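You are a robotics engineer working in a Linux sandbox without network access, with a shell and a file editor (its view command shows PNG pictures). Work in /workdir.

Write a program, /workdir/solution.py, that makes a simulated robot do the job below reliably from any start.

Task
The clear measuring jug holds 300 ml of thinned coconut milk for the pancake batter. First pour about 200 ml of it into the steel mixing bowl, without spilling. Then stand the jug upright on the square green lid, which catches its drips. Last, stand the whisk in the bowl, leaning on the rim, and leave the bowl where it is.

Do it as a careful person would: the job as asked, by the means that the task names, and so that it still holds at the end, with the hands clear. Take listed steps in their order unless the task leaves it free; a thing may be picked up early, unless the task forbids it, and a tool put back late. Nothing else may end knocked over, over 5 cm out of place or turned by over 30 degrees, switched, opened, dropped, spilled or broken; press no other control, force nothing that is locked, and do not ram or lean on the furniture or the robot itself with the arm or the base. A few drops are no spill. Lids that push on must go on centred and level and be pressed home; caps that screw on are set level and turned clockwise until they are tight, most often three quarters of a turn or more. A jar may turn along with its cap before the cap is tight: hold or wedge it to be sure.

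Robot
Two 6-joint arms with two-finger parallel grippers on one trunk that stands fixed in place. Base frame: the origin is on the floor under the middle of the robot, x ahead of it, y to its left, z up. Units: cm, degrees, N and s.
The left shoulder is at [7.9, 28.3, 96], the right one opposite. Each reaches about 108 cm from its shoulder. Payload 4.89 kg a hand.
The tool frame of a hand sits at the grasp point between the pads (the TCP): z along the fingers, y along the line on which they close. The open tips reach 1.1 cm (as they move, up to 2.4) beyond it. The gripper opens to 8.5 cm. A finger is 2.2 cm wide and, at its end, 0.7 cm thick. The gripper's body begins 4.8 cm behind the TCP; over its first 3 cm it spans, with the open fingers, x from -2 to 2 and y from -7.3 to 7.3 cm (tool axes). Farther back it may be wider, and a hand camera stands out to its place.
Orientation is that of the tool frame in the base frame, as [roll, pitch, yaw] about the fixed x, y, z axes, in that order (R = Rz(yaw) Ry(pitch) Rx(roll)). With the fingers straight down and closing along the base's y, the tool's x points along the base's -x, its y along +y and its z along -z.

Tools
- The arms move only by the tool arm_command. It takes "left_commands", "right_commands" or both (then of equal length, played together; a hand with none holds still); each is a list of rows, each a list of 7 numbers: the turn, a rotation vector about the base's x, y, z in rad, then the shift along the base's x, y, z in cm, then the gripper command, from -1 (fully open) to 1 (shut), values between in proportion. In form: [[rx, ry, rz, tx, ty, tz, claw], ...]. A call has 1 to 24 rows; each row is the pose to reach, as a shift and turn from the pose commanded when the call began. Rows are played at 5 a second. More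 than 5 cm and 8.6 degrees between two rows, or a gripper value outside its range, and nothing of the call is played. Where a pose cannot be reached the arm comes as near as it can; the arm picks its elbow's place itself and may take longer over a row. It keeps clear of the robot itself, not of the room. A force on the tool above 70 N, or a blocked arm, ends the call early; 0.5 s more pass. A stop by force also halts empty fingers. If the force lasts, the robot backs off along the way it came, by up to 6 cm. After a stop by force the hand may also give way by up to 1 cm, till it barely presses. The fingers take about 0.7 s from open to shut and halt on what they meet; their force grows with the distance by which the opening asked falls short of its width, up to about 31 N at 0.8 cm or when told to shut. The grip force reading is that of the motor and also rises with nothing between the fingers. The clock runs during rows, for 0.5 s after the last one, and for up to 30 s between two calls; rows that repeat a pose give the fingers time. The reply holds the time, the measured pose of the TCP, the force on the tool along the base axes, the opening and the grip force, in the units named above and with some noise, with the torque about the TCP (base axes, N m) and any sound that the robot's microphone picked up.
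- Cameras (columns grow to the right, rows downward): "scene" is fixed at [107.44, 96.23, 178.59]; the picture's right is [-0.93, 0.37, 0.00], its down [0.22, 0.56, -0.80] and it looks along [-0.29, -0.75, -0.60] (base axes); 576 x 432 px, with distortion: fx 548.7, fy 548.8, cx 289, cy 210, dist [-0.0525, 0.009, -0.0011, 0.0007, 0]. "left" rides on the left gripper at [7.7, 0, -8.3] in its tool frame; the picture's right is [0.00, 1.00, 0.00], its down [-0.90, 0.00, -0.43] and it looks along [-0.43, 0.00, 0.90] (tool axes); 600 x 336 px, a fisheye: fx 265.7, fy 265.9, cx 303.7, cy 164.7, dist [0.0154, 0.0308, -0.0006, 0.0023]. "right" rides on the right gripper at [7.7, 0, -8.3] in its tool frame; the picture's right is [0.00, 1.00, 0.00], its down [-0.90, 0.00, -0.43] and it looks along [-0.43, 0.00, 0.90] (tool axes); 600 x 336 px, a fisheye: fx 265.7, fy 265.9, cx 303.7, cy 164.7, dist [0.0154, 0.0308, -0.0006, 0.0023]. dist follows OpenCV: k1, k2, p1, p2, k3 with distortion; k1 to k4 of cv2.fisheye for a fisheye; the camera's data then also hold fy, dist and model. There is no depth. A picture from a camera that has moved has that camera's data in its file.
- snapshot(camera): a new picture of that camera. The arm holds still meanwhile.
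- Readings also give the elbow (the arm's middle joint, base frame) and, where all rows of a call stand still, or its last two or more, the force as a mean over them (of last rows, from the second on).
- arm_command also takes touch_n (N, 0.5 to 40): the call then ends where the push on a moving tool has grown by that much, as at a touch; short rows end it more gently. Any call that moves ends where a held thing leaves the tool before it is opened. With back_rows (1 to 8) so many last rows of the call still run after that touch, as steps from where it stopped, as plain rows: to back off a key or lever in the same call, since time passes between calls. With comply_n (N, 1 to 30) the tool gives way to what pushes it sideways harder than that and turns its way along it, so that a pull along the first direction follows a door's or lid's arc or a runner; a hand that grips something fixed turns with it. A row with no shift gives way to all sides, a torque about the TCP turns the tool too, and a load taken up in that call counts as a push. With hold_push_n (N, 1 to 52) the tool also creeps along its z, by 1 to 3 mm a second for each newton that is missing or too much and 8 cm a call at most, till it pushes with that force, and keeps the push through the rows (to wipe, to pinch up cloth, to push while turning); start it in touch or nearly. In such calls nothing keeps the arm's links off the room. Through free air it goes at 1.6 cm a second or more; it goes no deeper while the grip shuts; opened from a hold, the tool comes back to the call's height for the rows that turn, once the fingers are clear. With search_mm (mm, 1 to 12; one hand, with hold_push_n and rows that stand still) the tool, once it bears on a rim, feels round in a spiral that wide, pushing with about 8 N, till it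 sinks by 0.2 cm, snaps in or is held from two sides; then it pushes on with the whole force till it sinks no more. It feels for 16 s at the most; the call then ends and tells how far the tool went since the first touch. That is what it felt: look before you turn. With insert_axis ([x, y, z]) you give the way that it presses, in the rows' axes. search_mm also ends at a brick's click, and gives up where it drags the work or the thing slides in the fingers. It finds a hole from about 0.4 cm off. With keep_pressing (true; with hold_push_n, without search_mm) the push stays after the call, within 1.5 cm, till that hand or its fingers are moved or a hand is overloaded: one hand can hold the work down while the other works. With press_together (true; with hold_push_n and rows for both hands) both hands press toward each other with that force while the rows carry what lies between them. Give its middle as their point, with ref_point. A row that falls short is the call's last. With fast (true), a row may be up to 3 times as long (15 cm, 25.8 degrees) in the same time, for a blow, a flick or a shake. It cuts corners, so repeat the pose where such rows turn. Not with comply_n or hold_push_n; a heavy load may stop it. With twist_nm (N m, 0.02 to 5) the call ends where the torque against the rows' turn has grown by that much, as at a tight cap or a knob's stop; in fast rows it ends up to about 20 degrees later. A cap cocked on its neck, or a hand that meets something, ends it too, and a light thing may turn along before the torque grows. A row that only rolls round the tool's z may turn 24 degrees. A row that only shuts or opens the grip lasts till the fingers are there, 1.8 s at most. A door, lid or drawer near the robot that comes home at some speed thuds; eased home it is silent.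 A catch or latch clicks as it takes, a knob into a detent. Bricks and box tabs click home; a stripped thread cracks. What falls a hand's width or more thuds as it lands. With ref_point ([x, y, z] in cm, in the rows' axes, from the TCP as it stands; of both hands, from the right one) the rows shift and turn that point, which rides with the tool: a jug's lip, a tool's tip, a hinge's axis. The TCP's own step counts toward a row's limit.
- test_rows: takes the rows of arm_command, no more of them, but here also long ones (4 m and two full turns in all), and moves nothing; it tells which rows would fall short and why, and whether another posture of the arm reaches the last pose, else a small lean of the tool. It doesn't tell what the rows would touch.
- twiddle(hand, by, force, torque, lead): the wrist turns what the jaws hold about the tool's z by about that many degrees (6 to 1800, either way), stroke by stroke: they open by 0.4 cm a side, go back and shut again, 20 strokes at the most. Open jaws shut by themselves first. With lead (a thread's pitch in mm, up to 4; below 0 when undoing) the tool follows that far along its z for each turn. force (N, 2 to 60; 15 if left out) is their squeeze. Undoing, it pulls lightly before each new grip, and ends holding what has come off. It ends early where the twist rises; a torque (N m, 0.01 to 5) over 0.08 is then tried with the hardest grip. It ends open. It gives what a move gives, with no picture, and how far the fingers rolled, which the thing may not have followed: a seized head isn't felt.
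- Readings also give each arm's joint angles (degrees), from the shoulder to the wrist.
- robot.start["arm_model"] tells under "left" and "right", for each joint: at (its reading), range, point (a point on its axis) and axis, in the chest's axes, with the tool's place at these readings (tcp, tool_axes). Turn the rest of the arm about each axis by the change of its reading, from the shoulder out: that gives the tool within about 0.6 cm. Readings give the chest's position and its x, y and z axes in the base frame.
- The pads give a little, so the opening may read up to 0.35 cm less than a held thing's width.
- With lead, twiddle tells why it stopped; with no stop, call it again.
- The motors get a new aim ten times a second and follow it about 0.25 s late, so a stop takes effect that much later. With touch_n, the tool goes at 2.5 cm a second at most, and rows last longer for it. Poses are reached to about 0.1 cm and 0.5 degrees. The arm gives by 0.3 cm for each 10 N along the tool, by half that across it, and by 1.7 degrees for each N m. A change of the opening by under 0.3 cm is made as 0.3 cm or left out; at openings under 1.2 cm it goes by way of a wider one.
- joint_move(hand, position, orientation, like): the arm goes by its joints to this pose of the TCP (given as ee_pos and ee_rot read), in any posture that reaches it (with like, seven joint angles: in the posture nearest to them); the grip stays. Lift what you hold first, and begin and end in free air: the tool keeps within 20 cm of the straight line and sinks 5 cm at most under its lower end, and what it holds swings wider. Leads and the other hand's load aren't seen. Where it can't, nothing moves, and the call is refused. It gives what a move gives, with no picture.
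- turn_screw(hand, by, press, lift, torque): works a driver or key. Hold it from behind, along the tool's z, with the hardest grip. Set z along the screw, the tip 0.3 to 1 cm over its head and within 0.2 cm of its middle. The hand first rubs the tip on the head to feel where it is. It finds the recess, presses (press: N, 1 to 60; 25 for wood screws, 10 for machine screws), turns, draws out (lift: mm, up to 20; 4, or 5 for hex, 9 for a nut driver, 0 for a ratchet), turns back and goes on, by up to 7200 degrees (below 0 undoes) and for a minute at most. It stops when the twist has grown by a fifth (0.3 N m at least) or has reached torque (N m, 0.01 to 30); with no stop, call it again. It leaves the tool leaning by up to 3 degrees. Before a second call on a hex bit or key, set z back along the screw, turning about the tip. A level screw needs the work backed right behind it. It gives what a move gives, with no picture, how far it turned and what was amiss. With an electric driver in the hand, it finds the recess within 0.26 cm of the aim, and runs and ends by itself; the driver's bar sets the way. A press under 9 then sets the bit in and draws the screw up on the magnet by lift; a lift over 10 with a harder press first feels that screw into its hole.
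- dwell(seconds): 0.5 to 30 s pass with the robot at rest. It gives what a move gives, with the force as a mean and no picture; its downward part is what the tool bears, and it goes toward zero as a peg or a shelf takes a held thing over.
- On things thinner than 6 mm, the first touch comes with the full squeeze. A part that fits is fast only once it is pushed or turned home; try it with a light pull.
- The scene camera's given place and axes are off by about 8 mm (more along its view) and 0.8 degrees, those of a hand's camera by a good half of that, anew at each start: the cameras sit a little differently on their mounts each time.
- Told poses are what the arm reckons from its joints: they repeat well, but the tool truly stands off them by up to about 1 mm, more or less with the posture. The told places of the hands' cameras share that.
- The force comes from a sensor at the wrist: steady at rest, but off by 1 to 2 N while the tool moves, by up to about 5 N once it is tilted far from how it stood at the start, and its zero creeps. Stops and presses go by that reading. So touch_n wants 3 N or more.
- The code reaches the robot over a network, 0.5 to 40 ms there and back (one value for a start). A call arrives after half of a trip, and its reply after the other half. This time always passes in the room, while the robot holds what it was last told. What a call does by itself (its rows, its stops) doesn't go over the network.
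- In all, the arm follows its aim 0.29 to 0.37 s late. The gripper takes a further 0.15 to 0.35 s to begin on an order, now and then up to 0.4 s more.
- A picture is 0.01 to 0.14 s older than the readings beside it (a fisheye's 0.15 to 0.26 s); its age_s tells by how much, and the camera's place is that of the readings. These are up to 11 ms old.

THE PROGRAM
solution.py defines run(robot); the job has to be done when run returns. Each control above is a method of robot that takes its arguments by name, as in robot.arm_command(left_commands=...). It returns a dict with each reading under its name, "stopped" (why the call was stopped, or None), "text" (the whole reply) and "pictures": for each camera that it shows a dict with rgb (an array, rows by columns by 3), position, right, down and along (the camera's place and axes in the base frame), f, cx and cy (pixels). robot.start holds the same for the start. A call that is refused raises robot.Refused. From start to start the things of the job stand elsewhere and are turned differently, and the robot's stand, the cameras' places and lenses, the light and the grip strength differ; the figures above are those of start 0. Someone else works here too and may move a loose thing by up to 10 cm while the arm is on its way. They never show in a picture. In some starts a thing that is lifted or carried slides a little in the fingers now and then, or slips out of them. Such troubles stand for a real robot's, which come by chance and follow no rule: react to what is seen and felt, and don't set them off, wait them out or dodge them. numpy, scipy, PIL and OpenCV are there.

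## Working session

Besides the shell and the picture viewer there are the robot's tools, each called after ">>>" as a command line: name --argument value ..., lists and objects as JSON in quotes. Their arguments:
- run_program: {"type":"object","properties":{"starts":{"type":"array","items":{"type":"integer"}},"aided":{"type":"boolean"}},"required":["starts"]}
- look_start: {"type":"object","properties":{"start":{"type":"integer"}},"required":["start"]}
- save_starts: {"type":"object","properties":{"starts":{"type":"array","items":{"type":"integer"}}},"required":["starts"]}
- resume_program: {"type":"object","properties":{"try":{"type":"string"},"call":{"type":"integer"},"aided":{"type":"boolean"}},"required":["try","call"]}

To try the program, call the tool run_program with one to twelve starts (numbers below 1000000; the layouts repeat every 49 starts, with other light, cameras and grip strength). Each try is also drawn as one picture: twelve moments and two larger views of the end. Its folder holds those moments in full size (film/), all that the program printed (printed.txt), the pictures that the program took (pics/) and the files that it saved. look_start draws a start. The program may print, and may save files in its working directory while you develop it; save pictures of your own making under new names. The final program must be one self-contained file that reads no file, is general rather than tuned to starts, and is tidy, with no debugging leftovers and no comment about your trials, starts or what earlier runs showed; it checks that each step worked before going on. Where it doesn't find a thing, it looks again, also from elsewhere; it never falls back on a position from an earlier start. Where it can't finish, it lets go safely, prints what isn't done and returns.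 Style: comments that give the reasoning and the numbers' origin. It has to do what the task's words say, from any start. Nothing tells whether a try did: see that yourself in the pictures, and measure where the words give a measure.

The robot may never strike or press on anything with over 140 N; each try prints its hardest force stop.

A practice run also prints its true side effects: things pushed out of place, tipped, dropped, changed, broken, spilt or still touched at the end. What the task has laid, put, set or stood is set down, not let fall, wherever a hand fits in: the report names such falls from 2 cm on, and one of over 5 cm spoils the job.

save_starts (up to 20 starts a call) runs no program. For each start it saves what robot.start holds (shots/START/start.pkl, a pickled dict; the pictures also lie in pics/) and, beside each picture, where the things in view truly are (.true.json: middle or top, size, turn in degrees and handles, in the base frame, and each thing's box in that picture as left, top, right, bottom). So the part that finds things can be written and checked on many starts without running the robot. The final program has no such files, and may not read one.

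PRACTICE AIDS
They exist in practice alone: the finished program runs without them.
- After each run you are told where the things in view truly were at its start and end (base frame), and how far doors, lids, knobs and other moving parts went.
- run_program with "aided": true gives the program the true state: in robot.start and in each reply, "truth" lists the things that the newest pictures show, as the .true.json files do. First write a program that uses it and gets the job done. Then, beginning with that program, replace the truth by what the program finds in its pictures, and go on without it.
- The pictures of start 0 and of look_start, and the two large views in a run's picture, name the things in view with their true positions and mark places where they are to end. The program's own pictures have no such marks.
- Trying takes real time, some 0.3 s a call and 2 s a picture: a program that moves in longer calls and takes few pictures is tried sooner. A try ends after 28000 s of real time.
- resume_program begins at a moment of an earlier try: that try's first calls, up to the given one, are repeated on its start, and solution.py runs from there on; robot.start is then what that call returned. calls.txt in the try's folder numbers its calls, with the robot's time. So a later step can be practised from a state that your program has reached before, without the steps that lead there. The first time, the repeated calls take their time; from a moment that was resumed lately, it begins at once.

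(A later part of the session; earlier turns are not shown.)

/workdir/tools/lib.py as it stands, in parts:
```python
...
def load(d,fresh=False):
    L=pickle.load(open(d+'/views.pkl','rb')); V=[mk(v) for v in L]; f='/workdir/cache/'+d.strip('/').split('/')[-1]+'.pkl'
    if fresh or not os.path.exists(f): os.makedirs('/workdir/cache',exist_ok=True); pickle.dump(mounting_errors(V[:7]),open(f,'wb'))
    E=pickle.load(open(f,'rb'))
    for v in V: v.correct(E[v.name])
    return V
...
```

>>> run_program --starts '[129389,158570,285954,688985,574150,447694,178392,785937,786718,242020,72357,323373]'

```text
start 129389: the program ran to its end; ended at 408 s after 247 calls; force stops 0; side effects: none; picture: runs/032_start129389/film.png
truly, at the start (base frame, cm): measuring jug middle [88.2, -9.1, 86.3], turned 69.0 degrees; steel mixing bowl middle [89.9, 41.1, 85.7], turned 98.0 degrees; green tub lid middle [64.9, -20.4, 80.5], turned -41.0 degrees; whisk middle [66.5, 20.6, 82.7], turned 102.0 degrees; mixing bowl top [89.9, 41.1, 80.4], turned 98.0 degrees
truly, at the end (base frame, cm): measuring jug middle [65.4, -20.2, 87.0], turned 28.0 degrees; steel mixing bowl middle [89.9, 41.1, 85.7], turned 98.0 degrees; green tub lid middle [64.9, -20.5, 80.5], turned -41.0 degrees; whisk middle [92.5, 36.1, 90.1], turned 117.0 degrees; mixing bowl top [89.9, 41.1, 80.4], turned 98.0 degrees
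truly, parts that move: kitchen scale tare button slides from 0 (shut) to 2 (open) mm: -0 at the start, -0 to -0 on the way, -0 at the end
Trouble: the jug does not sit well in the fingers.
Trouble: the left arm stopped: stopped in row 5 (left hand): the held thing left the tool; the commanded pose is now the measured one.
Done, with 196 ml poured.

start 158570: the program ran to its end; ended at 249 s after 160 calls; force stops 0; side effects: none; picture: runs/032_start158570/film.png
truly, at the start (base frame, cm): measuring jug middle [95.0, 21.0, 86.3], turned -3.0 degrees; steel mixing bowl middle [83.0, 48.3, 85.7], turned -70.0 degrees; green tub lid middle [62.5, -30.7, 80.5], turned -16.0 degrees; whisk middle [61.8, 3.9, 82.7], turned 127.0 degrees; mixing bowl top [83.0, 48.3, 80.4], turned -70.0 degrees
truly, at the end (base frame, cm): measuring jug middle [61.9, -31.2, 87.0], turned -163.0 degrees; steel mixing bowl middle [83.0, 48.3, 85.7], turned -70.0 degrees; green tub lid middle [62.4, -30.9, 80.5], turned -16.0 degrees; whisk middle [88.6, 46.7, 90.1], turned 165.0 degrees; mixing bowl top [83.0, 48.3, 80.4], turned -70.0 degrees
truly, parts that move: kitchen scale tare button slides from 0 (shut) to 2 (open) mm: -0 at the start, -0 to -0 on the way, -0 at the end
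Done, with 198 ml poured.

start 285954: the program ran to its end; ended at 206 s after 133 calls; force stops 0; side effects: none; picture: runs/032_start285954/film.png
truly, at the start (base frame, cm): measuring jug middle [83.5, -2.0, 86.3], turned -139.0 degrees; steel mixing bowl middle [90.2, 26.2, 85.7], turned -44.0 degrees; green tub lid middle [74.1, -25.2, 80.5], turned -94.0 degrees; whisk middle [61.3, 4.7, 82.7], turned 104.0 degrees; mixing bowl top [90.2, 26.2, 80.4], turned -44.0 degrees
truly, at the end (base frame, cm): measuring jug middle [73.6, -26.0, 87.0], turned -149.0 degrees; steel mixing bowl middle [90.2, 26.2, 85.7], turned -44.0 degrees; green tub lid middle [74.1, -25.2, 80.5], turned -93.0 degrees; whisk middle [93.0, 21.3, 90.1], turned 117.0 degrees; mixing bowl top [90.2, 26.2, 80.4], turned -44.0 degrees
truly, parts that move: kitchen scale tare button slides from 0 (shut) to 2 (open) mm: -0 at the start, -0 to -0 on the way, -0 at the end
Done, with 200 ml poured.

start 688985: the program ran to its end; ended at 240 s after 156 calls; force stops 0; side effects: none; picture: runs/032_start688985/film.png
truly, at the start (base frame, cm): measuring jug middle [84.3, -12.4, 86.3], turned -169.0 degrees; steel mixing bowl middle [90.6, 26.1, 85.7], turned 67.0 degrees; green tub lid middle [58.6, -31.8, 80.5], turned -137.0 degrees; whisk middle [59.7, 9.6, 82.7], turned 55.0 degrees; mixing bowl top [90.6, 26.1, 80.4], turned 67.0 degrees
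truly, at the end (base frame, cm): measuring jug middle [58.0, -32.2, 87.0], turned -163.0 degrees; steel mixing bowl middle [90.6, 26.1, 85.7], turned 67.0 degrees; green tub lid middle [58.6, -31.8, 80.5], turned -137.0 degrees; whisk middle [92.2, 20.4, 90.0], turned 105.0 degrees; mixing bowl top [90.6, 26.1, 80.4], turned 67.0 degrees
Done, with 203 ml poured.

start 574150: the program ran to its end; ended at 227 s after 146 calls; force stops 0; side effects: none; picture: runs/032_start574150/film.png
truly, at the start (base frame, cm): measuring jug middle [83.4, -13.6, 86.3], turned 80.0 degrees; steel mixing bowl middle [78.4, 19.1, 85.7], turned -27.0 degrees; green tub lid middle [63.0, -34.1, 80.5], turned 17.0 degrees; whisk middle [57.1, -9.2, 82.6], turned -33.0 degrees; mixing bowl top [78.4, 19.1, 80.4], turned -27.0 degrees
truly, at the end (base frame, cm): measuring jug middle [63.2, -33.4, 87.0], turned 73.0 degrees; steel mixing bowl middle [78.4, 19.1, 85.7], turned -27.0 degrees; green tub lid middle [63.0, -34.1, 80.5], turned 17.0 degrees; whisk middle [72.6, 19.2, 90.1], turned -1.0 degrees; mixing bowl top [78.4, 19.1, 80.4], turned -27.0 degrees
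truly, parts that move: kitchen scale tare button slides from 0 (shut) to 2 (open) mm: -0 at the start, -0 to -0 on the way, -0 at the end
Done, with 199 ml poured.

start 447694: the program ran to its end; ended at 321 s after 195 calls; force stops 0; side effects: none; picture: runs/032_start447694/film.png
truly, at the start (base frame, cm): measuring jug middle [81.2, -20.6, 86.3], turned -41.0 degrees; steel mixing bowl middle [91.3, 40.7, 85.7], turned 116.0 degrees; green tub lid middle [62.1, -40.1, 80.5], turned 9.0 degrees; whisk middle [58.7, 11.2, 82.7], turned -118.0 degrees; mixing bowl top [91.3, 40.7, 80.4], turned 116.0 degrees
truly, at the end (base frame, cm): measuring jug middle [61.4, -40.5, 87.0], turned -163.0 degrees; steel mixing bowl middle [91.3, 40.7, 85.7], turned 116.0 degrees; green tub lid middle [62.1, -40.1, 80.5], turned 9.0 degrees; whisk middle [92.8, 46.2, 90.1], turned -105.0 degrees; mixing bowl top [91.3, 40.7, 80.4], turned 116.0 degrees
truly, parts that move: kitchen scale tare button slides from 0 (shut) to 2 (open) mm: -0 at the start, -0 to -0 on the way, -0 at the end
Done, with 206 ml poured.

start 178392: the program ran to its end; ended at 229 s after 140 calls; force stops 0; side effects: none; picture: runs/032_start178392/film.png
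truly, at the start (base frame, cm): measuring jug middle [89.1, -16.8, 86.3], turned 107.0 degrees; steel mixing bowl middle [94.5, 39.4, 85.7], turned -141.0 degrees; green tub lid middle [67.7, -26.3, 80.5], turned -145.0 degrees; whisk middle [57.6, 3.5, 82.7], turned 72.0 degrees; mixing bowl top [94.5, 39.4, 80.4], turned -141.0 degrees
truly, at the end (base frame, cm): measuring jug middle [68.2, -25.9, 87.0], turned 41.0 degrees; steel mixing bowl middle [94.5, 39.4, 85.7], turned -141.0 degrees; green tub lid middle [67.7, -26.3, 80.5], turned -145.0 degrees; whisk middle [97.3, 34.3, 90.0], turned 118.0 degrees; mixing bowl top [94.5, 39.4, 80.4], turned -141.0 degrees
truly, parts that move: kitchen scale tare button slides from 0 (shut) to 2 (open) mm: -0 at the start, -0 to -0 on the way, -0 at the end
Done, with 203 ml poured.

start 785937: the program ran to its end; ended at 222 s after 139 calls; force stops 0; side effects: none; picture: runs/032_start785937/film.png
truly, at the start (base frame, cm): measuring jug middle [82.0, -2.9, 86.3], turned -52.0 degrees; steel mixing bowl middle [80.1, 43.3, 85.7], turned 109.0 degrees; green tub lid middle [62.5, -31.8, 80.5], turned 80.0 degrees; whisk middle [52.4, 4.0, 82.7], turned -89.0 degrees; mixing bowl top [80.1, 43.3, 80.4], turned 109.0 degrees
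truly, at the end (base frame, cm): measuring jug middle [62.7, -32.4, 87.0], turned -88.0 degrees; steel mixing bowl middle [80.1, 43.3, 85.7], turned 109.0 degrees; green tub lid middle [62.5, -31.8, 80.5], turned 80.0 degrees; whisk middle [77.4, 48.4, 90.1], turned -61.0 degrees; mixing bowl top [80.1, 43.3, 80.4], turned 109.0 degrees
truly, parts that move: kitchen scale tare button slides from 0 (shut) to 2 (open) mm: -0 at the start, -0 to -0 on the way, -0 at the end
Done, with 196 ml poured.

start 786718: the program ran to its end; ended at 229 s after 140 calls; force stops 0; side effects: none; picture: runs/032_start786718/film.png
truly, at the start (base frame, cm): measuring jug middle [97.1, 3.5, 86.3], turned 131.0 degrees; steel mixing bowl middle [95.0, 36.7, 85.7], turned -162.0 degrees; green tub lid middle [67.6, -29.5, 80.5], turned -5.0 degrees; whisk middle [60.2, 14.0, 82.7], turned 102.0 degrees; mixing bowl top [95.0, 36.7, 80.4], turned -162.0 degrees
truly, at the end (base frame, cm): measuring jug middle [68.2, -28.9, 87.0], turned 43.0 degrees; steel mixing bowl middle [95.0, 36.7, 85.7], turned -162.0 degrees; green tub lid middle [67.6, -29.5, 80.5], turned -5.0 degrees; whisk middle [97.6, 31.5, 90.0], turned 118.0 degrees; mixing bowl top [95.0, 36.7, 80.4], turned -162.0 degrees
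truly, parts that move: kitchen scale tare button slides from 0 (shut) to 2 (open) mm: -0 at the start, -0 to -0 on the way, -0 at the end
Done, with 195 ml poured.

start 242020: the program ran to its end; ended at 226 s after 146 calls; force stops 0; side effects: none; picture: runs/032_start242020/film.png
truly, at the start (base frame, cm): measuring jug middle [83.8, 3.1, 86.3], turned -87.0 degrees; steel mixing bowl middle [89.2, 36.9, 85.7], turned -123.0 degrees; green tub lid middle [56.1, -25.0, 80.5], turned -91.0 degrees; whisk middle [54.1, 16.1, 82.7], turned 108.0 degrees; mixing bowl top [89.2, 36.9, 80.4], turned -123.0 degrees
truly, at the end (base frame, cm): measuring jug middle [55.8, -25.6, 87.0], turned -137.0 degrees; steel mixing bowl middle [89.2, 36.9, 85.7], turned -123.0 degrees; green tub lid middle [56.2, -25.1, 80.5], turned -91.0 degrees; whisk middle [93.0, 33.1, 90.2], turned 136.0 degrees; mixing bowl top [89.2, 36.9, 80.4], turned -123.0 degrees
Done, with 196 ml poured.

start 72357: the program ran to its end; ended at 196 s after 123 calls; force stops 0; side effects: none; picture: runs/032_start72357/film.png
truly, at the start (base frame, cm): measuring jug middle [80.6, -11.2, 86.3], turned 155.0 degrees; steel mixing bowl middle [80.4, 17.8, 85.7], turned -90.0 degrees; green tub lid middle [58.1, -38.6, 80.5], turned -111.0 degrees; whisk middle [61.9, -7.4, 82.7], turned 94.0 degrees; mixing bowl top [80.4, 17.8, 80.4], turned -90.0 degrees
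truly, at the end (base frame, cm): measuring jug middle [57.7, -38.5, 87.0], turned 163.0 degrees; steel mixing bowl middle [80.4, 17.8, 85.7], turned -90.0 degrees; green tub lid middle [58.2, -38.7, 80.5], turned -111.0 degrees; whisk middle [83.2, 12.6, 90.0], turned 119.0 degrees; mixing bowl top [80.4, 17.8, 80.4], turned -90.0 degrees
Done, with 195 ml poured.

start 323373: the program ran to its end; ended at 269 s after 166 calls; force stops 0; side effects: none; picture: runs/032_start323373/film.png
truly, at the start (base frame, cm): measuring jug middle [90.8, -6.1, 86.3], turned -15.0 degrees; steel mixing bowl middle [96.2, 34.3, 85.7], turned -73.0 degrees; green tub lid middle [67.3, -20.7, 80.5], turned -60.0 degrees; whisk middle [68.4, 12.1, 82.7], turned 111.0 degrees; mixing bowl top [96.2, 34.3, 80.4], turned -73.0 degrees
truly, at the end (base frame, cm): measuring jug middle [67.7, -21.5, 87.0], turned -73.0 degrees; steel mixing bowl middle [96.2, 34.3, 85.7], turned -74.0 degrees; green tub lid middle [67.4, -20.8, 80.5], turned -59.0 degrees; whisk middle [100.8, 30.9, 90.2], turned 150.0 degrees; mixing bowl top [96.2, 34.3, 80.4], turned -74.0 degrees
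Done, with 197 ml poured.
```

>>> run_program --starts '[155636,786824,516217,504179,295212,503517,948583,242731,756097,28721,317597,915559]'

```text
start 155636: the program ran to its end; ended at 376 s after 223 calls; force stops 0; side effects: none; picture: runs/033_start155636/film.png
truly, at the start (base frame, cm): measuring jug middle [88.4, -9.4, 86.3], turned 78.0 degrees; steel mixing bowl middle [84.2, 41.0, 85.7], turned 65.0 degrees; green tub lid middle [70.1, -41.3, 80.5], turned -118.0 degrees; whisk middle [59.3, 12.3, 82.7], turned -98.0 degrees; mixing bowl top [84.2, 41.0, 80.4], turned 65.0 degrees
truly, at the end (base frame, cm): measuring jug middle [69.8, -41.8, 87.0], turned -148.0 degrees; steel mixing bowl middle [84.2, 41.0, 85.7], turned 65.0 degrees; green tub lid middle [70.3, -41.3, 80.5], turned -118.0 degrees; whisk middle [84.4, 46.9, 90.0], turned -91.0 degrees; mixing bowl top [84.2, 41.0, 80.4], turned 65.0 degrees
truly, parts that move: kitchen scale tare button slides from 0 (shut) to 2 (open) mm: -0 at the start, -0 to -0 on the way, -0 at the end
Done, with 202 ml poured.

start 786824: the program ran to its end; ended at 315 s after 201 calls; force stops 0; side effects: none; picture: runs/033_start786824/film.png
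truly, at the start (base frame, cm): measuring jug middle [99.7, 0.8, 86.3], turned -14.0 degrees; steel mixing bowl middle [90.7, 31.2, 85.7], turned 82.0 degrees; green tub lid middle [58.7, -21.2, 80.5], turned -147.0 degrees; whisk middle [72.7, 1.9, 82.7], turned 134.0 degrees; mixing bowl top [90.7, 31.2, 80.4], turned 82.0 degrees
truly, at the end (base frame, cm): measuring jug middle [59.2, -21.3, 87.0], turned -2.0 degrees; steel mixing bowl middle [90.7, 31.2, 85.7], turned 82.0 degrees; green tub lid middle [58.7, -21.2, 80.5], turned -147.0 degrees; whisk middle [95.8, 28.2, 90.0], turned 149.0 degrees; mixing bowl top [90.7, 31.2, 80.4], turned 82.0 degrees
truly, parts that move: kitchen scale tare button slides from 0 (shut) to 2 (open) mm: -0 at the start, -0 to -0 on the way, -0 at the end
Trouble: the left arm stopped: stopped in row 4 (left hand): the held thing left the tool; the commanded pose is now the measured one.
Done, with 198 ml poured.

start 516217: the program ran to its end; ended at 255 s after 167 calls; force stops 0; side effects: none; picture: runs/033_start516217/film.png
truly, at the start (base frame, cm): measuring jug middle [83.6, -21.9, 86.3], turned 93.0 degrees; steel mixing bowl middle [87.0, 21.3, 85.7], turned 155.0 degrees; green tub lid middle [59.2, -29.9, 80.5], turned 14.0 degrees; whisk middle [58.3, 9.7, 82.7], turned 70.0 degrees; mixing bowl top [87.0, 21.3, 80.4], turned 155.0 degrees
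truly, at the end (base frame, cm): measuring jug middle [59.4, -30.7, 87.0], turned -87.0 degrees; steel mixing bowl middle [87.0, 21.3, 85.7], turned 155.0 degrees; green tub lid middle [59.2, -29.9, 80.5], turned 15.0 degrees; whisk middle [87.0, 15.5, 90.1], turned 90.0 degrees; mixing bowl top [87.0, 21.3, 80.4], turned 155.0 degrees
truly, parts that move: kitchen scale tare button slides from 0 (shut) to 2 (open) mm: -0 at the start, -0 to -0 on the way, -0 at the end
Done, with 199 ml poured.

start 504179: the program ran to its end; ended at 390 s after 238 calls; force stops 0; side effects: none; picture: runs/033_start504179/film.png
truly, at the start (base frame, cm): measuring jug middle [73.8, -8.2, 86.3], turned 92.0 degrees; steel mixing bowl middle [91.2, 20.8, 85.7], turned -123.0 degrees; green tub lid middle [62.6, -39.4, 80.5], turned 35.0 degrees; whisk middle [51.9, 0.8, 82.7], turned -90.0 degrees; mixing bowl top [91.2, 20.8, 80.4], turned -123.0 degrees
truly, at the end (base frame, cm): measuring jug middle [63.3, -39.0, 87.0], turned 43.0 degrees; steel mixing bowl middle [91.0, 20.6, 85.7], turned -123.0 degrees; green tub lid middle [62.7, -39.5, 80.5], turned 35.0 degrees; whisk middle [95.7, 24.6, 89.6], turned -140.0 degrees; mixing bowl top [91.0, 20.6, 80.4], turned -123.0 degrees
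truly, parts that move: kitchen scale tare button slides from 0 (shut) to 2 (open) mm: -0 at the start, -0 to -0 on the way, -0 at the end
Trouble: the left arm stopped: stopped in row 9 (left hand): the held thing left the tool; the commanded pose is now the measured one.
Done, with 193 ml poured.

start 295212: the program ran to its end; ended at 277 s after 171 calls; force stops 0; side effects: none; picture: runs/033_start295212/film.png
truly, at the start (base frame, cm): measuring jug middle [92.8, -25.1, 86.3], turned -128.0 degrees; steel mixing bowl middle [89.1, 14.4, 85.7], turned -85.0 degrees; green tub lid middle [67.4, -41.1, 80.5], turned -96.0 degrees; whisk middle [64.3, -7.0, 82.7], turned 97.0 degrees; mixing bowl top [89.1, 14.4, 80.4], turned -85.0 degrees
truly, at the end (base frame, cm): measuring jug middle [66.9, -41.8, 87.0], turned -148.0 degrees; steel mixing bowl middle [89.1, 14.4, 85.7], turned -85.0 degrees; green tub lid middle [67.4, -41.3, 80.5], turned -95.0 degrees; whisk middle [92.0, 9.3, 90.0], turned 118.0 degrees; mixing bowl top [89.1, 14.4, 80.4], turned -85.0 degrees
truly, parts that move: kitchen scale tare button slides from 0 (shut) to 2 (open) mm: -0 at the start, -0 to -0 on the way, -0 at the end; kitchen timer dial turns from 0 (shut) to 355 (open) degrees: 0 at the start, 0 to 0 on the way, 0 at the end
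Done, with 199 ml poured.

start 503517: the program ran to its end; ended at 269 s after 178 calls; force stops 0; side effects: none; picture: runs/033_start503517/film.png
truly, at the start (base frame, cm): measuring jug middle [80.1, -5.5, 86.3], turned -83.0 degrees; steel mixing bowl middle [91.0, 21.9, 85.7], turned -167.0 degrees; green tub lid middle [66.7, -26.6, 80.5], turned 64.0 degrees; whisk middle [59.9, 0.8, 82.7], turned 58.0 degrees; mixing bowl top [91.0, 21.9, 80.4], turned -167.0 degrees
truly, at the end (base frame, cm): measuring jug middle [66.2, -27.2, 87.0], turned -135.0 degrees; steel mixing bowl middle [91.0, 21.9, 85.7], turned -167.0 degrees; green tub lid middle [66.7, -26.6, 80.5], turned 64.0 degrees; whisk middle [92.4, 16.5, 90.2], turned 105.0 degrees; mixing bowl top [91.0, 21.9, 80.4], turned -167.0 degrees
truly, parts that move: kitchen scale tare button slides from 0 (shut) to 2 (open) mm: -0 at the start, -0 to -0 on the way, -0 at the end
Done, with 199 ml poured.

start 948583: the program ran to its end; ended at 345 s after 216 calls; force stops 0; side effects: none; picture: runs/033_start948583/film.png
truly, at the start (base frame, cm): measuring jug middle [81.5, 11.3, 86.3], turned -80.0 degrees; steel mixing bowl middle [88.1, 44.9, 85.7], turned -102.0 degrees; green tub lid middle [57.6, -42.7, 80.5], turned 80.0 degrees; whisk middle [61.5, 11.6, 82.7], turned 89.0 degrees; mixing bowl top [88.1, 44.9, 80.4], turned -102.0 degrees
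truly, at the end (base frame, cm): measuring jug middle [57.3, -42.6, 87.0], turned 136.0 degrees; steel mixing bowl middle [88.1, 44.9, 85.7], turned -102.0 degrees; green tub lid middle [57.7, -42.9, 80.5], turned 80.0 degrees; whisk middle [92.1, 40.8, 90.1], turned 135.0 degrees; mixing bowl top [88.1, 44.9, 80.4], turned -102.0 degrees
truly, parts that move: kitchen scale tare button slides from 0 (shut) to 2 (open) mm: -0 at the start, -0 to -0 on the way, -0 at the end
Trouble: the left arm stopped: stopped in row 4 (left hand): the held thing left the tool; the commanded pose is now the measured one.
Trouble: the left arm stopped: stopped in row 4 (left hand): the held thing left the tool; the commanded pose is now the measured one.
Done, with 202 ml poured.

start 242731: the program ran to its end; ended at 253 s after 160 calls; force stops 0; side effects: none; picture: runs/033_start242731/film.png
truly, at the start (base frame, cm): measuring jug middle [76.5, -5.4, 86.3], turned -176.0 degrees; steel mixing bowl middle [75.5, 20.0, 85.7], turned -82.0 degrees; green tub lid middle [61.4, -33.0, 80.5], turned 52.0 degrees; whisk middle [54.7, 7.6, 82.7], turned -95.0 degrees; mixing bowl top [75.5, 20.0, 80.4], turned -82.0 degrees
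truly, at the end (base frame, cm): measuring jug middle [60.7, -33.5, 87.0], turned -176.0 degrees; steel mixing bowl middle [75.5, 20.0, 85.7], turned -82.0 degrees; green tub lid middle [61.4, -33.1, 80.5], turned 52.0 degrees; whisk middle [75.6, 25.8, 90.1], turned -90.0 degrees; mixing bowl top [75.5, 20.0, 80.4], turned -82.0 degrees
truly, parts that move: kitchen scale tare button slides from 0 (shut) to 2 (open) mm: -0 at the start, -0 to -0 on the way, -0 at the end
Done, with 196 ml poured.

start 756097: the program ran to its end; ended at 410 s after 247 calls; force stops 0; side effects: none; picture: runs/033_start756097/film.png
truly, at the start (base frame, cm): measuring jug middle [92.0, -16.5, 86.3], turned -155.0 degrees; steel mixing bowl middle [100.4, 24.6, 85.7], turned 28.0 degrees; green tub lid middle [66.6, -30.2, 80.5], turned -70.0 degrees; whisk middle [67.9, 7.5, 82.7], turned 64.0 degrees; mixing bowl top [100.4, 24.6, 80.4], turned 28.0 degrees
truly, at the end (base frame, cm): measuring jug middle [66.6, -31.0, 87.0], turned -88.0 degrees; steel mixing bowl middle [100.4, 24.6, 85.7], turned 28.0 degrees; green tub lid middle [66.6, -30.3, 80.5], turned -70.0 degrees; whisk middle [94.6, 24.8, 90.1], turned -1.0 degrees; mixing bowl top [100.4, 24.6, 80.4], turned 28.0 degrees
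truly, parts that move: kitchen scale tare button slides from 0 (shut) to 2 (open) mm: -0 at the start, -0 to -0 on the way, -0 at the end
Trouble: the jug does not sit well in the fingers.
Done, with 202 ml poured.

start 28721: the program ran to its end; ended at 204 s after 133 calls; force stops 0; side effects: none; picture: runs/033_start28721/film.png
truly, at the start (base frame, cm): measuring jug middle [94.3, 6.0, 86.3], turned -178.0 degrees; steel mixing bowl middle [91.5, 39.5, 85.7], turned 46.0 degrees; green tub lid middle [64.1, -35.6, 80.5], turned 100.0 degrees; whisk middle [58.9, 12.2, 82.7], turned -61.0 degrees; mixing bowl top [91.5, 39.5, 80.4], turned 46.0 degrees
truly, at the end (base frame, cm): measuring jug middle [63.8, -35.6, 87.0], turned 165.0 degrees; steel mixing bowl middle [91.5, 39.5, 85.7], turned 46.0 degrees; green tub lid middle [64.3, -35.7, 80.5], turned 100.0 degrees; whisk middle [93.0, 44.9, 90.2], turned -107.0 degrees; mixing bowl top [91.5, 39.5, 80.4], turned 46.0 degrees
truly, parts that move: kitchen scale tare button slides from 0 (shut) to 2 (open) mm: -0 at the start, -0 to -0 on the way, -0 at the end
Done, with 197 ml poured.

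start 317597: the program ran to its end; ended at 211 s after 136 calls; force stops 0; side effects: none; picture: runs/033_start317597/film.png
truly, at the start (base frame, cm): measuring jug middle [82.2, -14.4, 86.3], turned 107.0 degrees; steel mixing bowl middle [77.9, 33.1, 85.7], turned 105.0 degrees; green tub lid middle [57.3, -29.8, 80.5], turned 175.0 degrees; whisk middle [56.3, 2.4, 82.7], turned 78.0 degrees; mixing bowl top [77.9, 33.1, 80.4], turned 105.0 degrees
truly, at the end (base frame, cm): measuring jug middle [56.8, -29.6, 87.0], turned 159.0 degrees; steel mixing bowl middle [77.9, 33.1, 85.7], turned 105.0 degrees; green tub lid middle [57.3, -29.8, 80.5], turned 175.0 degrees; whisk middle [80.6, 28.3, 90.2], turned 122.0 degrees; mixing bowl top [77.9, 33.1, 80.4], turned 105.0 degrees
Done, with 198 ml poured.

start 915559: the program ran to its end; ended at 321 s after 194 calls; force stops 0; side effects: none; picture: runs/033_start915559/film.png
truly, at the start (base frame, cm): measuring jug middle [103.4, 1.3, 86.3], turned -168.0 degrees; steel mixing bowl middle [104.1, 32.8, 85.7], turned -94.0 degrees; green tub lid middle [73.7, -31.3, 80.5], turned -101.0 degrees; whisk middle [63.9, 26.5, 82.7], turned 83.0 degrees; mixing bowl top [104.1, 32.8, 80.4], turned -94.0 degrees
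truly, at the end (base frame, cm): measuring jug middle [73.0, -31.4, 87.0], turned -163.0 degrees; steel mixing bowl middle [104.1, 32.8, 85.7], turned -94.0 degrees; green tub lid middle [73.7, -31.3, 80.5], turned -101.0 degrees; whisk middle [98.2, 32.8, 90.0], turned -1.0 degrees; mixing bowl top [104.1, 32.8, 80.4], turned -94.0 degrees
truly, parts that move: kitchen scale tare button slides from 0 (shut) to 2 (open) mm: -0 at the start, -0 to -0 on the way, -0 at the end
Done, with 201 ml poured.
```

View /workdir/runs/032_start129389/film.png

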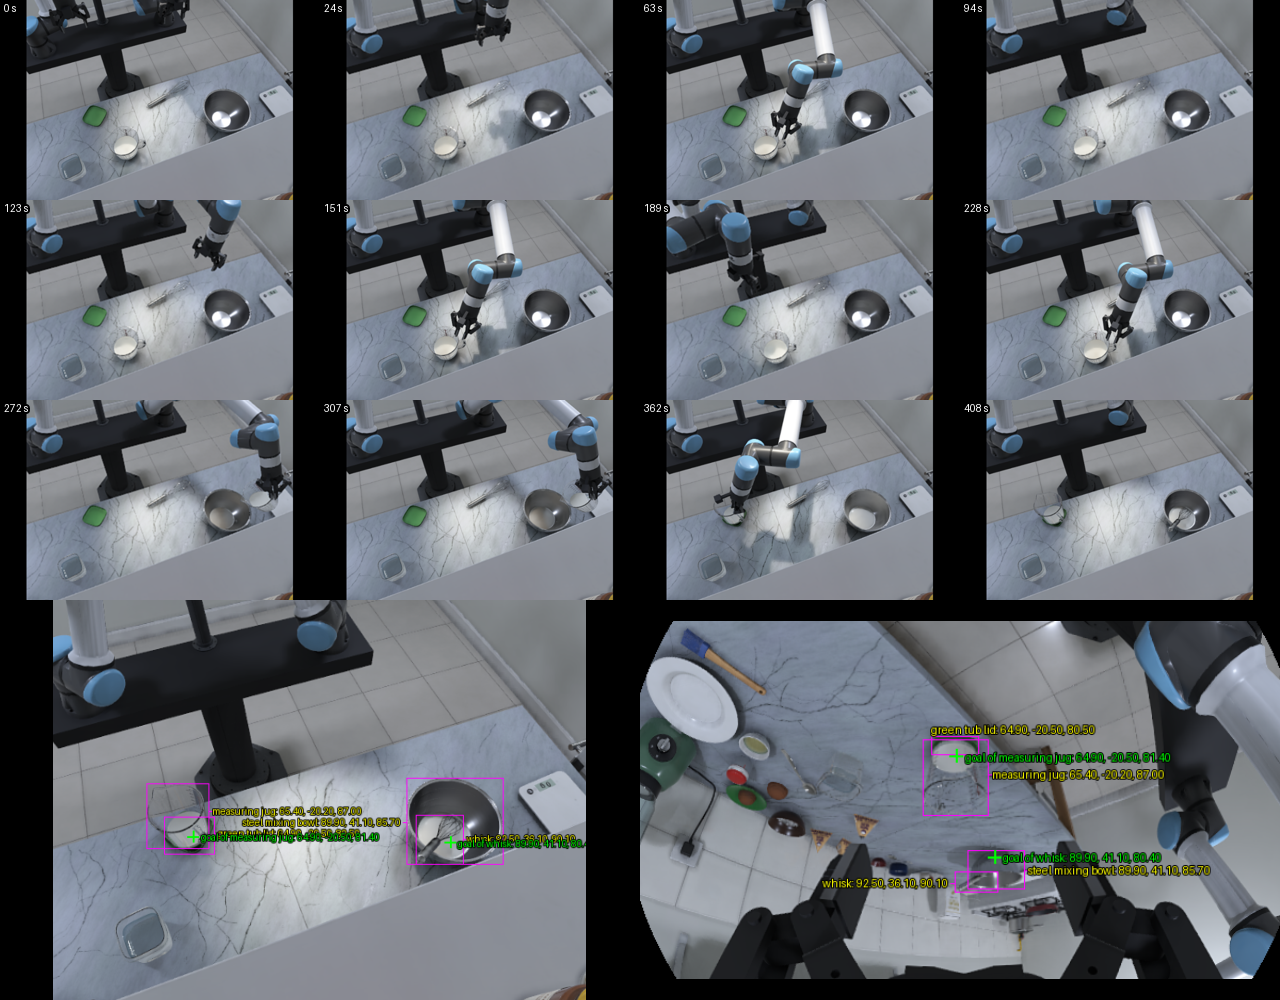

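```bash
cd /workdir; ls runs/032_start129389/pics | grep png | tr '\n' ' '; sed -n 30,112p runs/032_start129389/calls.txt | tr '\n' ';'; cat > /tmp/a.py <<'EOF'
import cv2,glob,numpy as np
d='runs/032_start129389'
fs=sorted(glob.glob(d+'/pics/*_left.png'))[4:16]
import json
ims=[]
for f in fs:
    im=cv2.resize(cv2.imread(f),(450,252)); p=json.load(open(f[:-4]+'.json'))['position']; cv2.putText(im,f.split('/')[-1]+str(p),(5,15),0,.45,(0,255,255),1); ims.append(im)
cv2.imwrite('v/a.jpg',np.vstack([np.hstack(ims[i:i+3]) for i in range(0,12,3)]))
EOF
python3 /tmp/a.py
```

```text
000_left.png 000_right.png 000_scene.png 005_right.png 008_right.png 013_right.png 020_left.png 023_left.png 028_left.png 029_scene.png 034_left.png 035_right.png 036_scene.png 045_left.png 050_left.png 065_right.png 068_right.png 073_right.png 079_left.png 083_left.png 088_left.png 089_scene.png 094_left.png 095_right.png 096_scene.png 104_left.png 115_right.png 118_right.png 123_right.png 129_left.png 132_left.png 136_left.png 137_scene.png 142_left.png 143_right.png 144_scene.png 152_left.png 156_left.png 157_right.png 158_scene.png 164_left.png 166_left.png 167_right.png 168_scene.png 176_left.png 178_left.png 179_right.png 180_scene.png 187_left.png 190_left.png 191_right.png 192_scene.png 199_left.png 202_left.png 203_right.png 204_scene.png 211_left.png 213_left.png 214_right.png 215_scene.png 222_left.png 229_left.png 230_right.png 231_scene.png 236_left.png 242_left.png 243_right.png 244_scene.png 249_left.png 250_right.png 251_scene.png 260_left.png 261_right.png 262_scene.png 271_left.png 272_right.png 273_scene.png 30 63.2 s snapshot;31 66.9 s arm_command;32 70.9 s arm_command;33 72.5 s arm_command;34 74.0 s arm_command;35 75.0 s dwell;36 76.0 s dwell;37 76.1 s snapshot;38 77.5 s dwell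;39 78.8 s arm_command;40 79.8 s dwell;41 80.8 s dwell;42 80.9 s snapshot;43 82.5 s arm_command;44 84.9 s arm_command;45 86.5 s arm_command;46 88.1 s arm_command;47 91.4 s arm_command;48 94.4 s arm_command;49 95.5 s arm_command;50 97.5 s arm_command;51 100.3 s arm_command;52 101.4 s dwell;53 101.4 s snapshot;54 104.1 s arm_command;55 105.1 s dwell;56 105.2 s snapshot;57 108.3 s arm_command;58 110.2 s arm_command;59 111.2 s dwell;60 111.2 s snapshot;61 114.7 s arm_command;62 116.3 s arm_command;63 119.2 s arm_command;64 120.2 s dwell;65 120.3 s snapshot;66 122.9 s arm_command;67 124.0 s dwell;68 124.0 s snapshot;69 127.0 s arm_command;70 128.9 s arm_command;71 129.9 s dwell;72 130.0 s snapshot;73 130.0 s snapshot;74 146.3 s arm_command;75 149.9 s arm_command;76 151.0 s dwell;77 151.0 s snapshot;78 151.1 s snapshot;79 151.1 s snapshot;80 154.5 s arm_command;81 158.5 s arm_command;82 160.3 s arm_command;83 161.8 s arm_command;84 162.8 s dwell;85 163.8 s dwell;86 163.9 s snapshot;87 165.5 s arm_command;88 166.6 s dwell;89 169.8 s arm_command;90 172.8 s arm_command;91 174.1 s arm_command;92 176.4 s arm_command;93 179.2 s arm_command;94 180.3 s dwell;95 180.3 s snapshot;96 183.0 s arm_command;97 184.0 s dwell;98 184.0 s snapshot;99 187.1 s arm_command;100 188.9 s arm_command;101 190.0 s dwell;102 190.0 s snapshot;103 193.5 s arm_command;104 195.1 s arm_command;105 197.9 s arm_command;106 199.0 s dwell;107 199.0 s snapshot;108 201.7 s arm_command;109 202.7 s dwell;110 202.8 s snapshot;111 205.8 s arm_command;112 207.6 s arm_command;
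```

View /workdir/v/a.jpg

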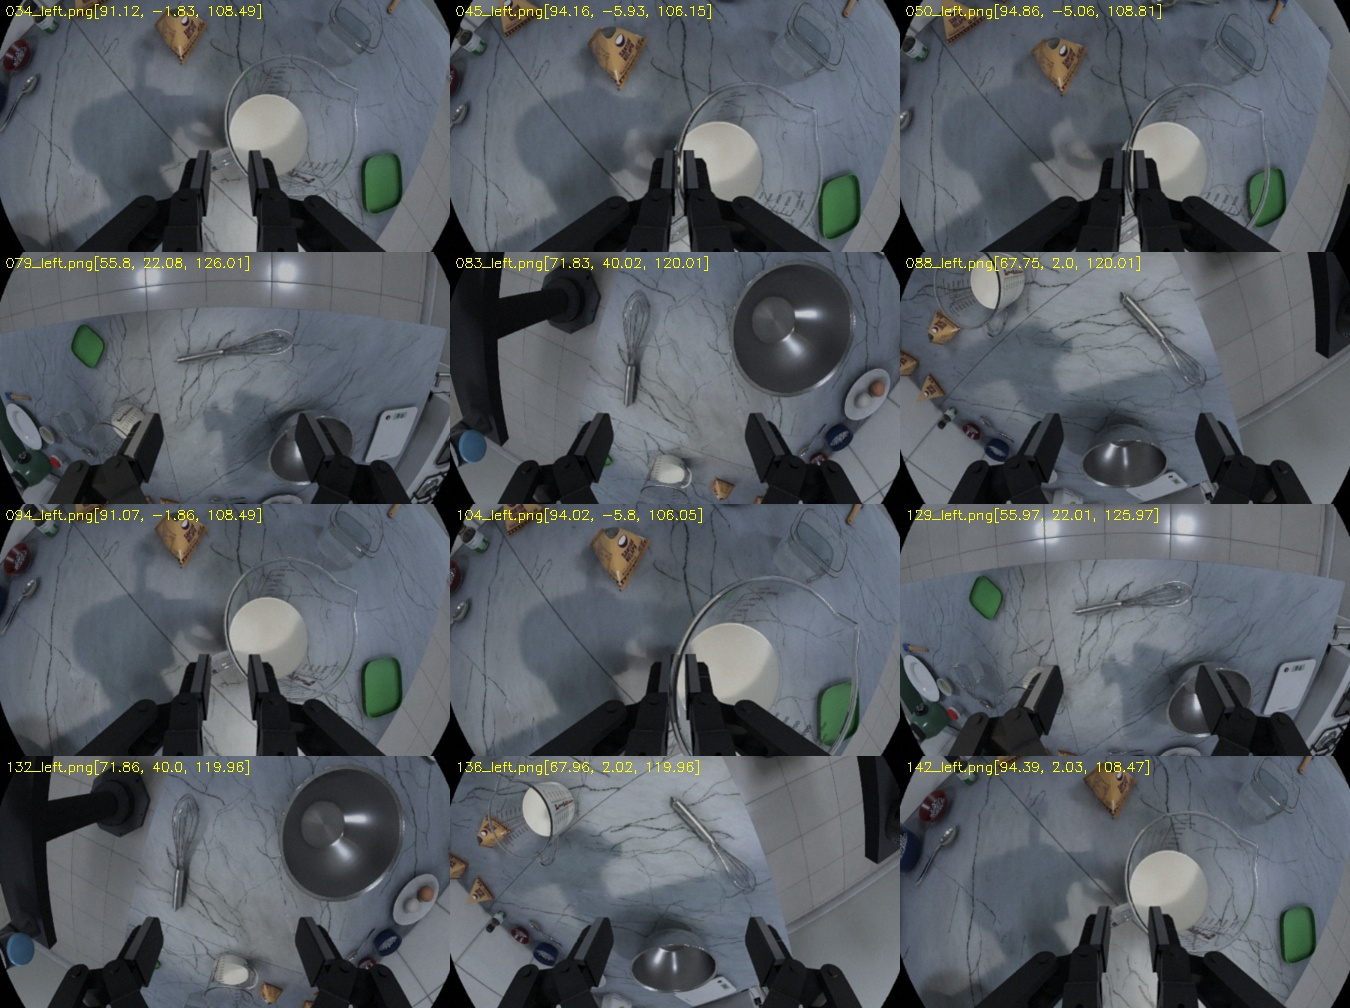

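View /workdir/runs/033_start504179/film.png

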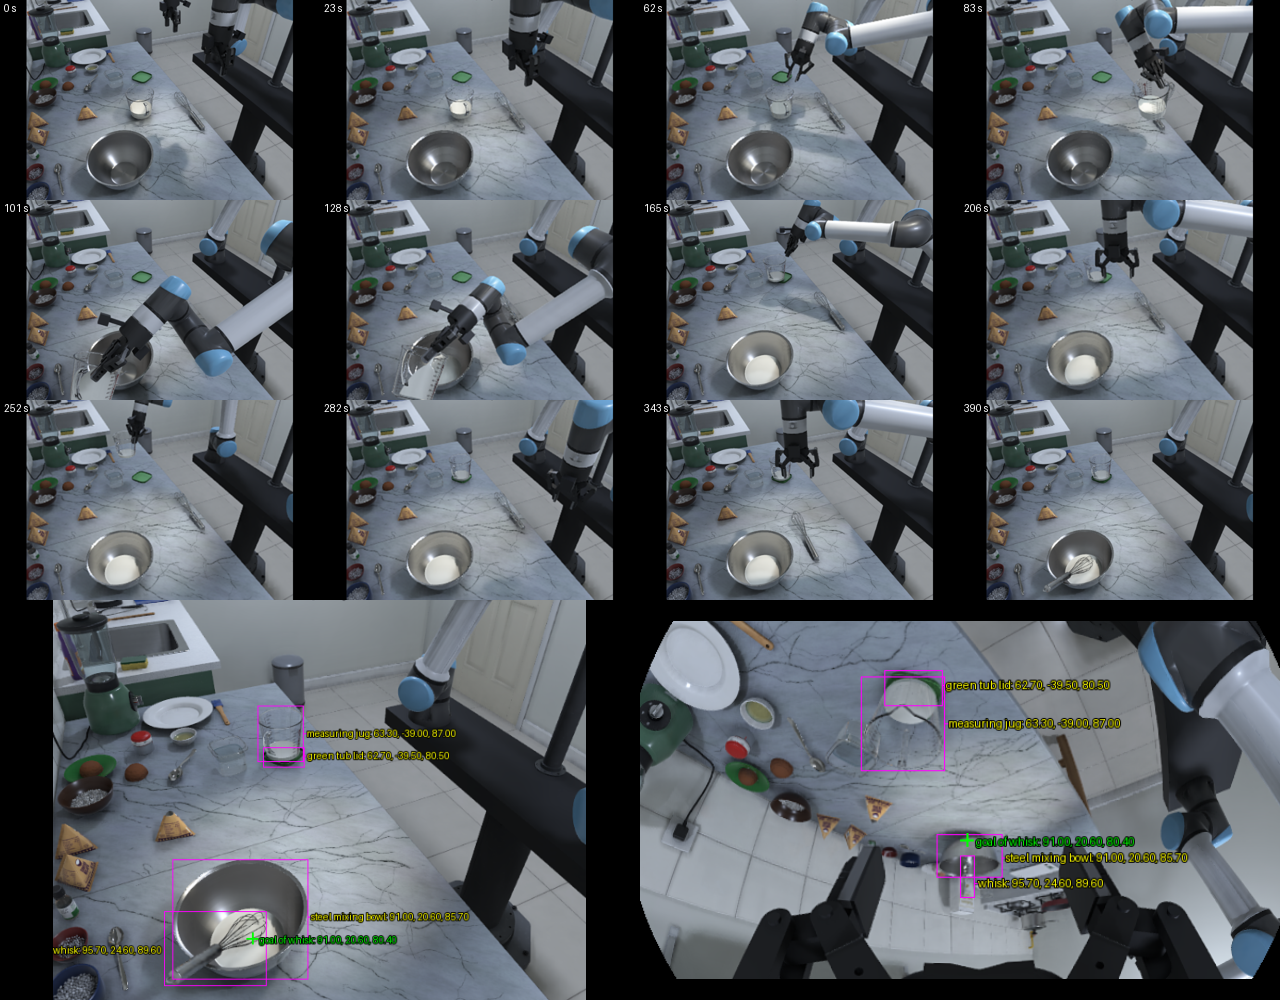

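```bash
cd /workdir; md5sum solution.py; cat src/*.py | md5sum; ls runs | tail -30; echo; cat runs/033_start504179/printed.txt; echo; cat runs/033_start504179/calls.txt | cut -c1-200
```

```text
bead6db0dacb008902f10a6aadfd73c8  solution.py
bead6db0dacb008902f10a6aadfd73c8  -
031_start4388
031_start5421
031_start6574
031_start7609
031_start8746
031_start9812
032_start129389
032_start158570
032_start178392
032_start242020
032_start285954
032_start323373
032_start447694
032_start574150
032_start688985
032_start72357
032_start785937
032_start786718
033_start155636
033_start242731
033_start28721
033_start295212
033_start317597
033_start503517
033_start504179
033_start516217
033_start756097
033_start786824
033_start915559
033_start948583

Trouble: the left arm stopped: stopped in row 9 (left hand): the held thing left the tool; the commanded pose is now the measured one.
Done, with 193 ml poured.

1 2.9 s arm_command
2 4.3 s arm_command
3 5.3 s dwell
4 5.3 s snapshot
5 7.9 s arm_command
6 8.9 s dwell
7 8.9 s snapshot
8 11.9 s arm_command
9 13.8 s arm_command
10 14.8 s dwell
11 14.8 s snapshot
12 18.2 s arm_command
13 19.8 s arm_command
14 23.5 s arm_command
15 24.5 s dwell
16 24.5 s snapshot
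17 28.0 s arm_command
18 29.0 s dwell
19 29.0 s snapshot
20 32.0 s arm_command
21 33.8 s arm_command
22 34.8 s dwell
23 34.8 s snapshot
24 34.8 s snapshot
25 56.2 s arm_command
26 59.4 s arm_command
27 62.4 s arm_command
28 64.2 s arm_command
29 65.2 s dwell
30 65.2 s snapshot
31 65.2 s snapshot
32 65.2 s snapshot
33 68.2 s arm_command
34 72.2 s arm_command
35 74.0 s arm_command
36 75.4 s arm_command
37 76.4 s dwell
38 77.4 s dwell
39 77.4 s snapshot
40 79.3 s arm_command
41 82.6 s arm_command
42 85.8 s arm_command
43 89.0 s arm_command
44 91.8 s arm_command
45 92.8 s dwell
46 92.8 s snapshot
47 92.8 s snapshot
48 92.8 s snapshot
49 94.6 s arm_command
50 95.8 s arm_command
51 97.4 s arm_command
52 98.4 s dwell
53 99.4 s dwell
54 99.4 s snapshot
55 101.3 s dwell
56 101.3 s snapshot
57 101.3 s snapshot
58 101.3 s snapshot
59 103.2 s arm_command
60 107.8 s arm_command
61 112.3 s dwell
62 114.1 s arm_command
63 115.1 s dwell
64 116.1 s dwell
65 116.1 s snapshot
66 117.9 s dwell
67 117.9 s snapshot
68 117.9 s snapshot
69 118.0 s snapshot
70 120.1 s arm_command
71 123.3 s arm_command
72 127.8 s dwell
73 129.8 s arm_command
74 130.8 s dwell
75 131.8 s dwell
76 131.8 s snapshot
77 134.3 s arm_command
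78 135.3 s arm_command
79 139.0 s arm_command
80 142.2 s arm_command
81 145.4 s arm_command
82 148.8 s arm_command
83 150.0 s arm_command
84 151.0 s dwell
85 151.1 s snapshot
86 151.1 s snapshot
87 151.1 s snapshot
88 152.8 s arm_command
89 154.4 s arm_command
90 155.4 s dwell
91 156.4 s dwell
92 156.4 s snapshot
93 157.7 s arm_command
94 160.2 s arm_command
95 162.0 s arm_command
96 163.6 s arm_command
97 164.6 s dwell
98 164.6 s snapshot
99 164.6 s snapshot
100 164.7 s snapshot
101 169.8 s arm_command
102 172.0 s arm_command
103 174.0 s arm_command
104 176.8 s arm_command
105 177.8 s dwell
106 177.8 s snapshot
107 180.4 s arm_command
108 181.4 s dwell
109 181.4 s snapshot
110 184.5 s arm_command
111 186.3 s arm_command
112 187.3 s dwell
113 187.3 s snapshot
114 190.8 s arm_command
115 192.4 s arm_command
116 196.1 s arm_command
117 197.1 s dwell
118 197.1 s snapshot
119 200.6 s arm_command
120 201.6 s dwell
121 201.6 s snapshot
122 204.6 s arm_command
123 206.4 s arm_command
124 207.4 s dwell
125 207.4 s snapshot
126 207.4 s snapshot
127 225.9 s arm_command
128 227.5 s arm_command
129 229.5 s arm_command
130 232.6 s arm_command
131 235.6 s arm_command
132 236.8 s arm_command
133 237.8 s dwell
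134 237.8 s snapshot
135 237.8 s snapshot
136 237.8 s snapshot
137 239.3 s arm_command
138 243.3 s arm_command
139 244.9 s arm_command
140 246.3 s arm_command
141 247.3 s dwell
142 248.3 s dwell
143 248.3 s snapshot
144 250.2 s arm_command
145 251.8 s arm_command
146 252.8 s dwell
147 252.8 s snapshot
148 252.8 s snapshot
149 252.9 s snapshot
150 254.9 s arm_command
151 256.5 s arm_command
152 257.5 s dwell
153 258.5 s dwell
154 258.5 s snapshot
155 260.1 s arm_command
156 262.1 s arm_command
157 263.9 s arm_command
158 265.5 s arm_command
159 266.5 s dwell
160 266.5 s snapshot
161 266.5 s snapshot
162 266.5 s snapshot
163 270.5 s arm_command
164 273.5 s arm_command
165 274.7 s arm_command
166 276.7 s arm_command
167 278.5 s arm_command
168 281.7 s arm_command
169 284.7 s arm_command
170 285.7 s dwell
171 285.7 s snapshot
172 285.8 s snapshot
173 285.8 s snapshot
174 287.9 s arm_command
175 291.9 s arm_command
176 294.1 s arm_command
177 295.5 s arm_command
178 296.5 s dwell
179 298.1 s arm_command
180 300.4 s arm_command
181 301.5 s dwell
182 304.9 s arm_command
183 307.1 s arm_command
184 309.3 s arm_command
185 312.1 s arm_command
186 313.1 s dwell
187 313.1 s snapshot
188 315.7 s arm_command
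189 316.7 s dwell
190 316.7 s snapshot
191 319.8 s arm_command
192 321.6 s arm_command
193 322.6 s dwell
194 322.6 s snapshot
195 326.0 s arm_command
196 327.6 s arm_command
197 331.3 s arm_command
198 332.3 s dwell
199 332.3 s snapshot
200 335.8 s arm_command
201 336.8 s dwell
202 336.8 s snapshot
203 339.8 s arm_command
204 341.6 s arm_command
205 342.6 s dwell
206 342.6 s snapshot
207 342.6 s snapshot
208 351.8 s arm_command
209 354.1 s arm_command
210 355.1 s dwell
211 355.1 s snapshot
212 355.1 s snapshot
213 355.1 s snapshot
214 357.3 s arm_command
215 361.3 s arm_command
216 363.1 s arm_command
217 364.5 s arm_command
218 365.5 s dwell
219 367.1 s arm_command
220 370.1 s arm_command
221 371.1 s dwell
222 371.1 s snapshot
223 371.1 s snapshot
224 371.1 s snapshot
225 372.7 s arm_command
226 374.3 s arm_command
227 375.3 s dwell
228 376.5 s arm_command
229 378.0 s arm_command
230 379.6 s arm_command
231 381.4 s arm_command
232 382.4 s dwell
233 382.4 s snapshot
234 382.4 s snapshot
235 382.5 s snapshot
236 387.0 s arm_command
237 388.4 s arm_command
238 390.2 s arm_command
```

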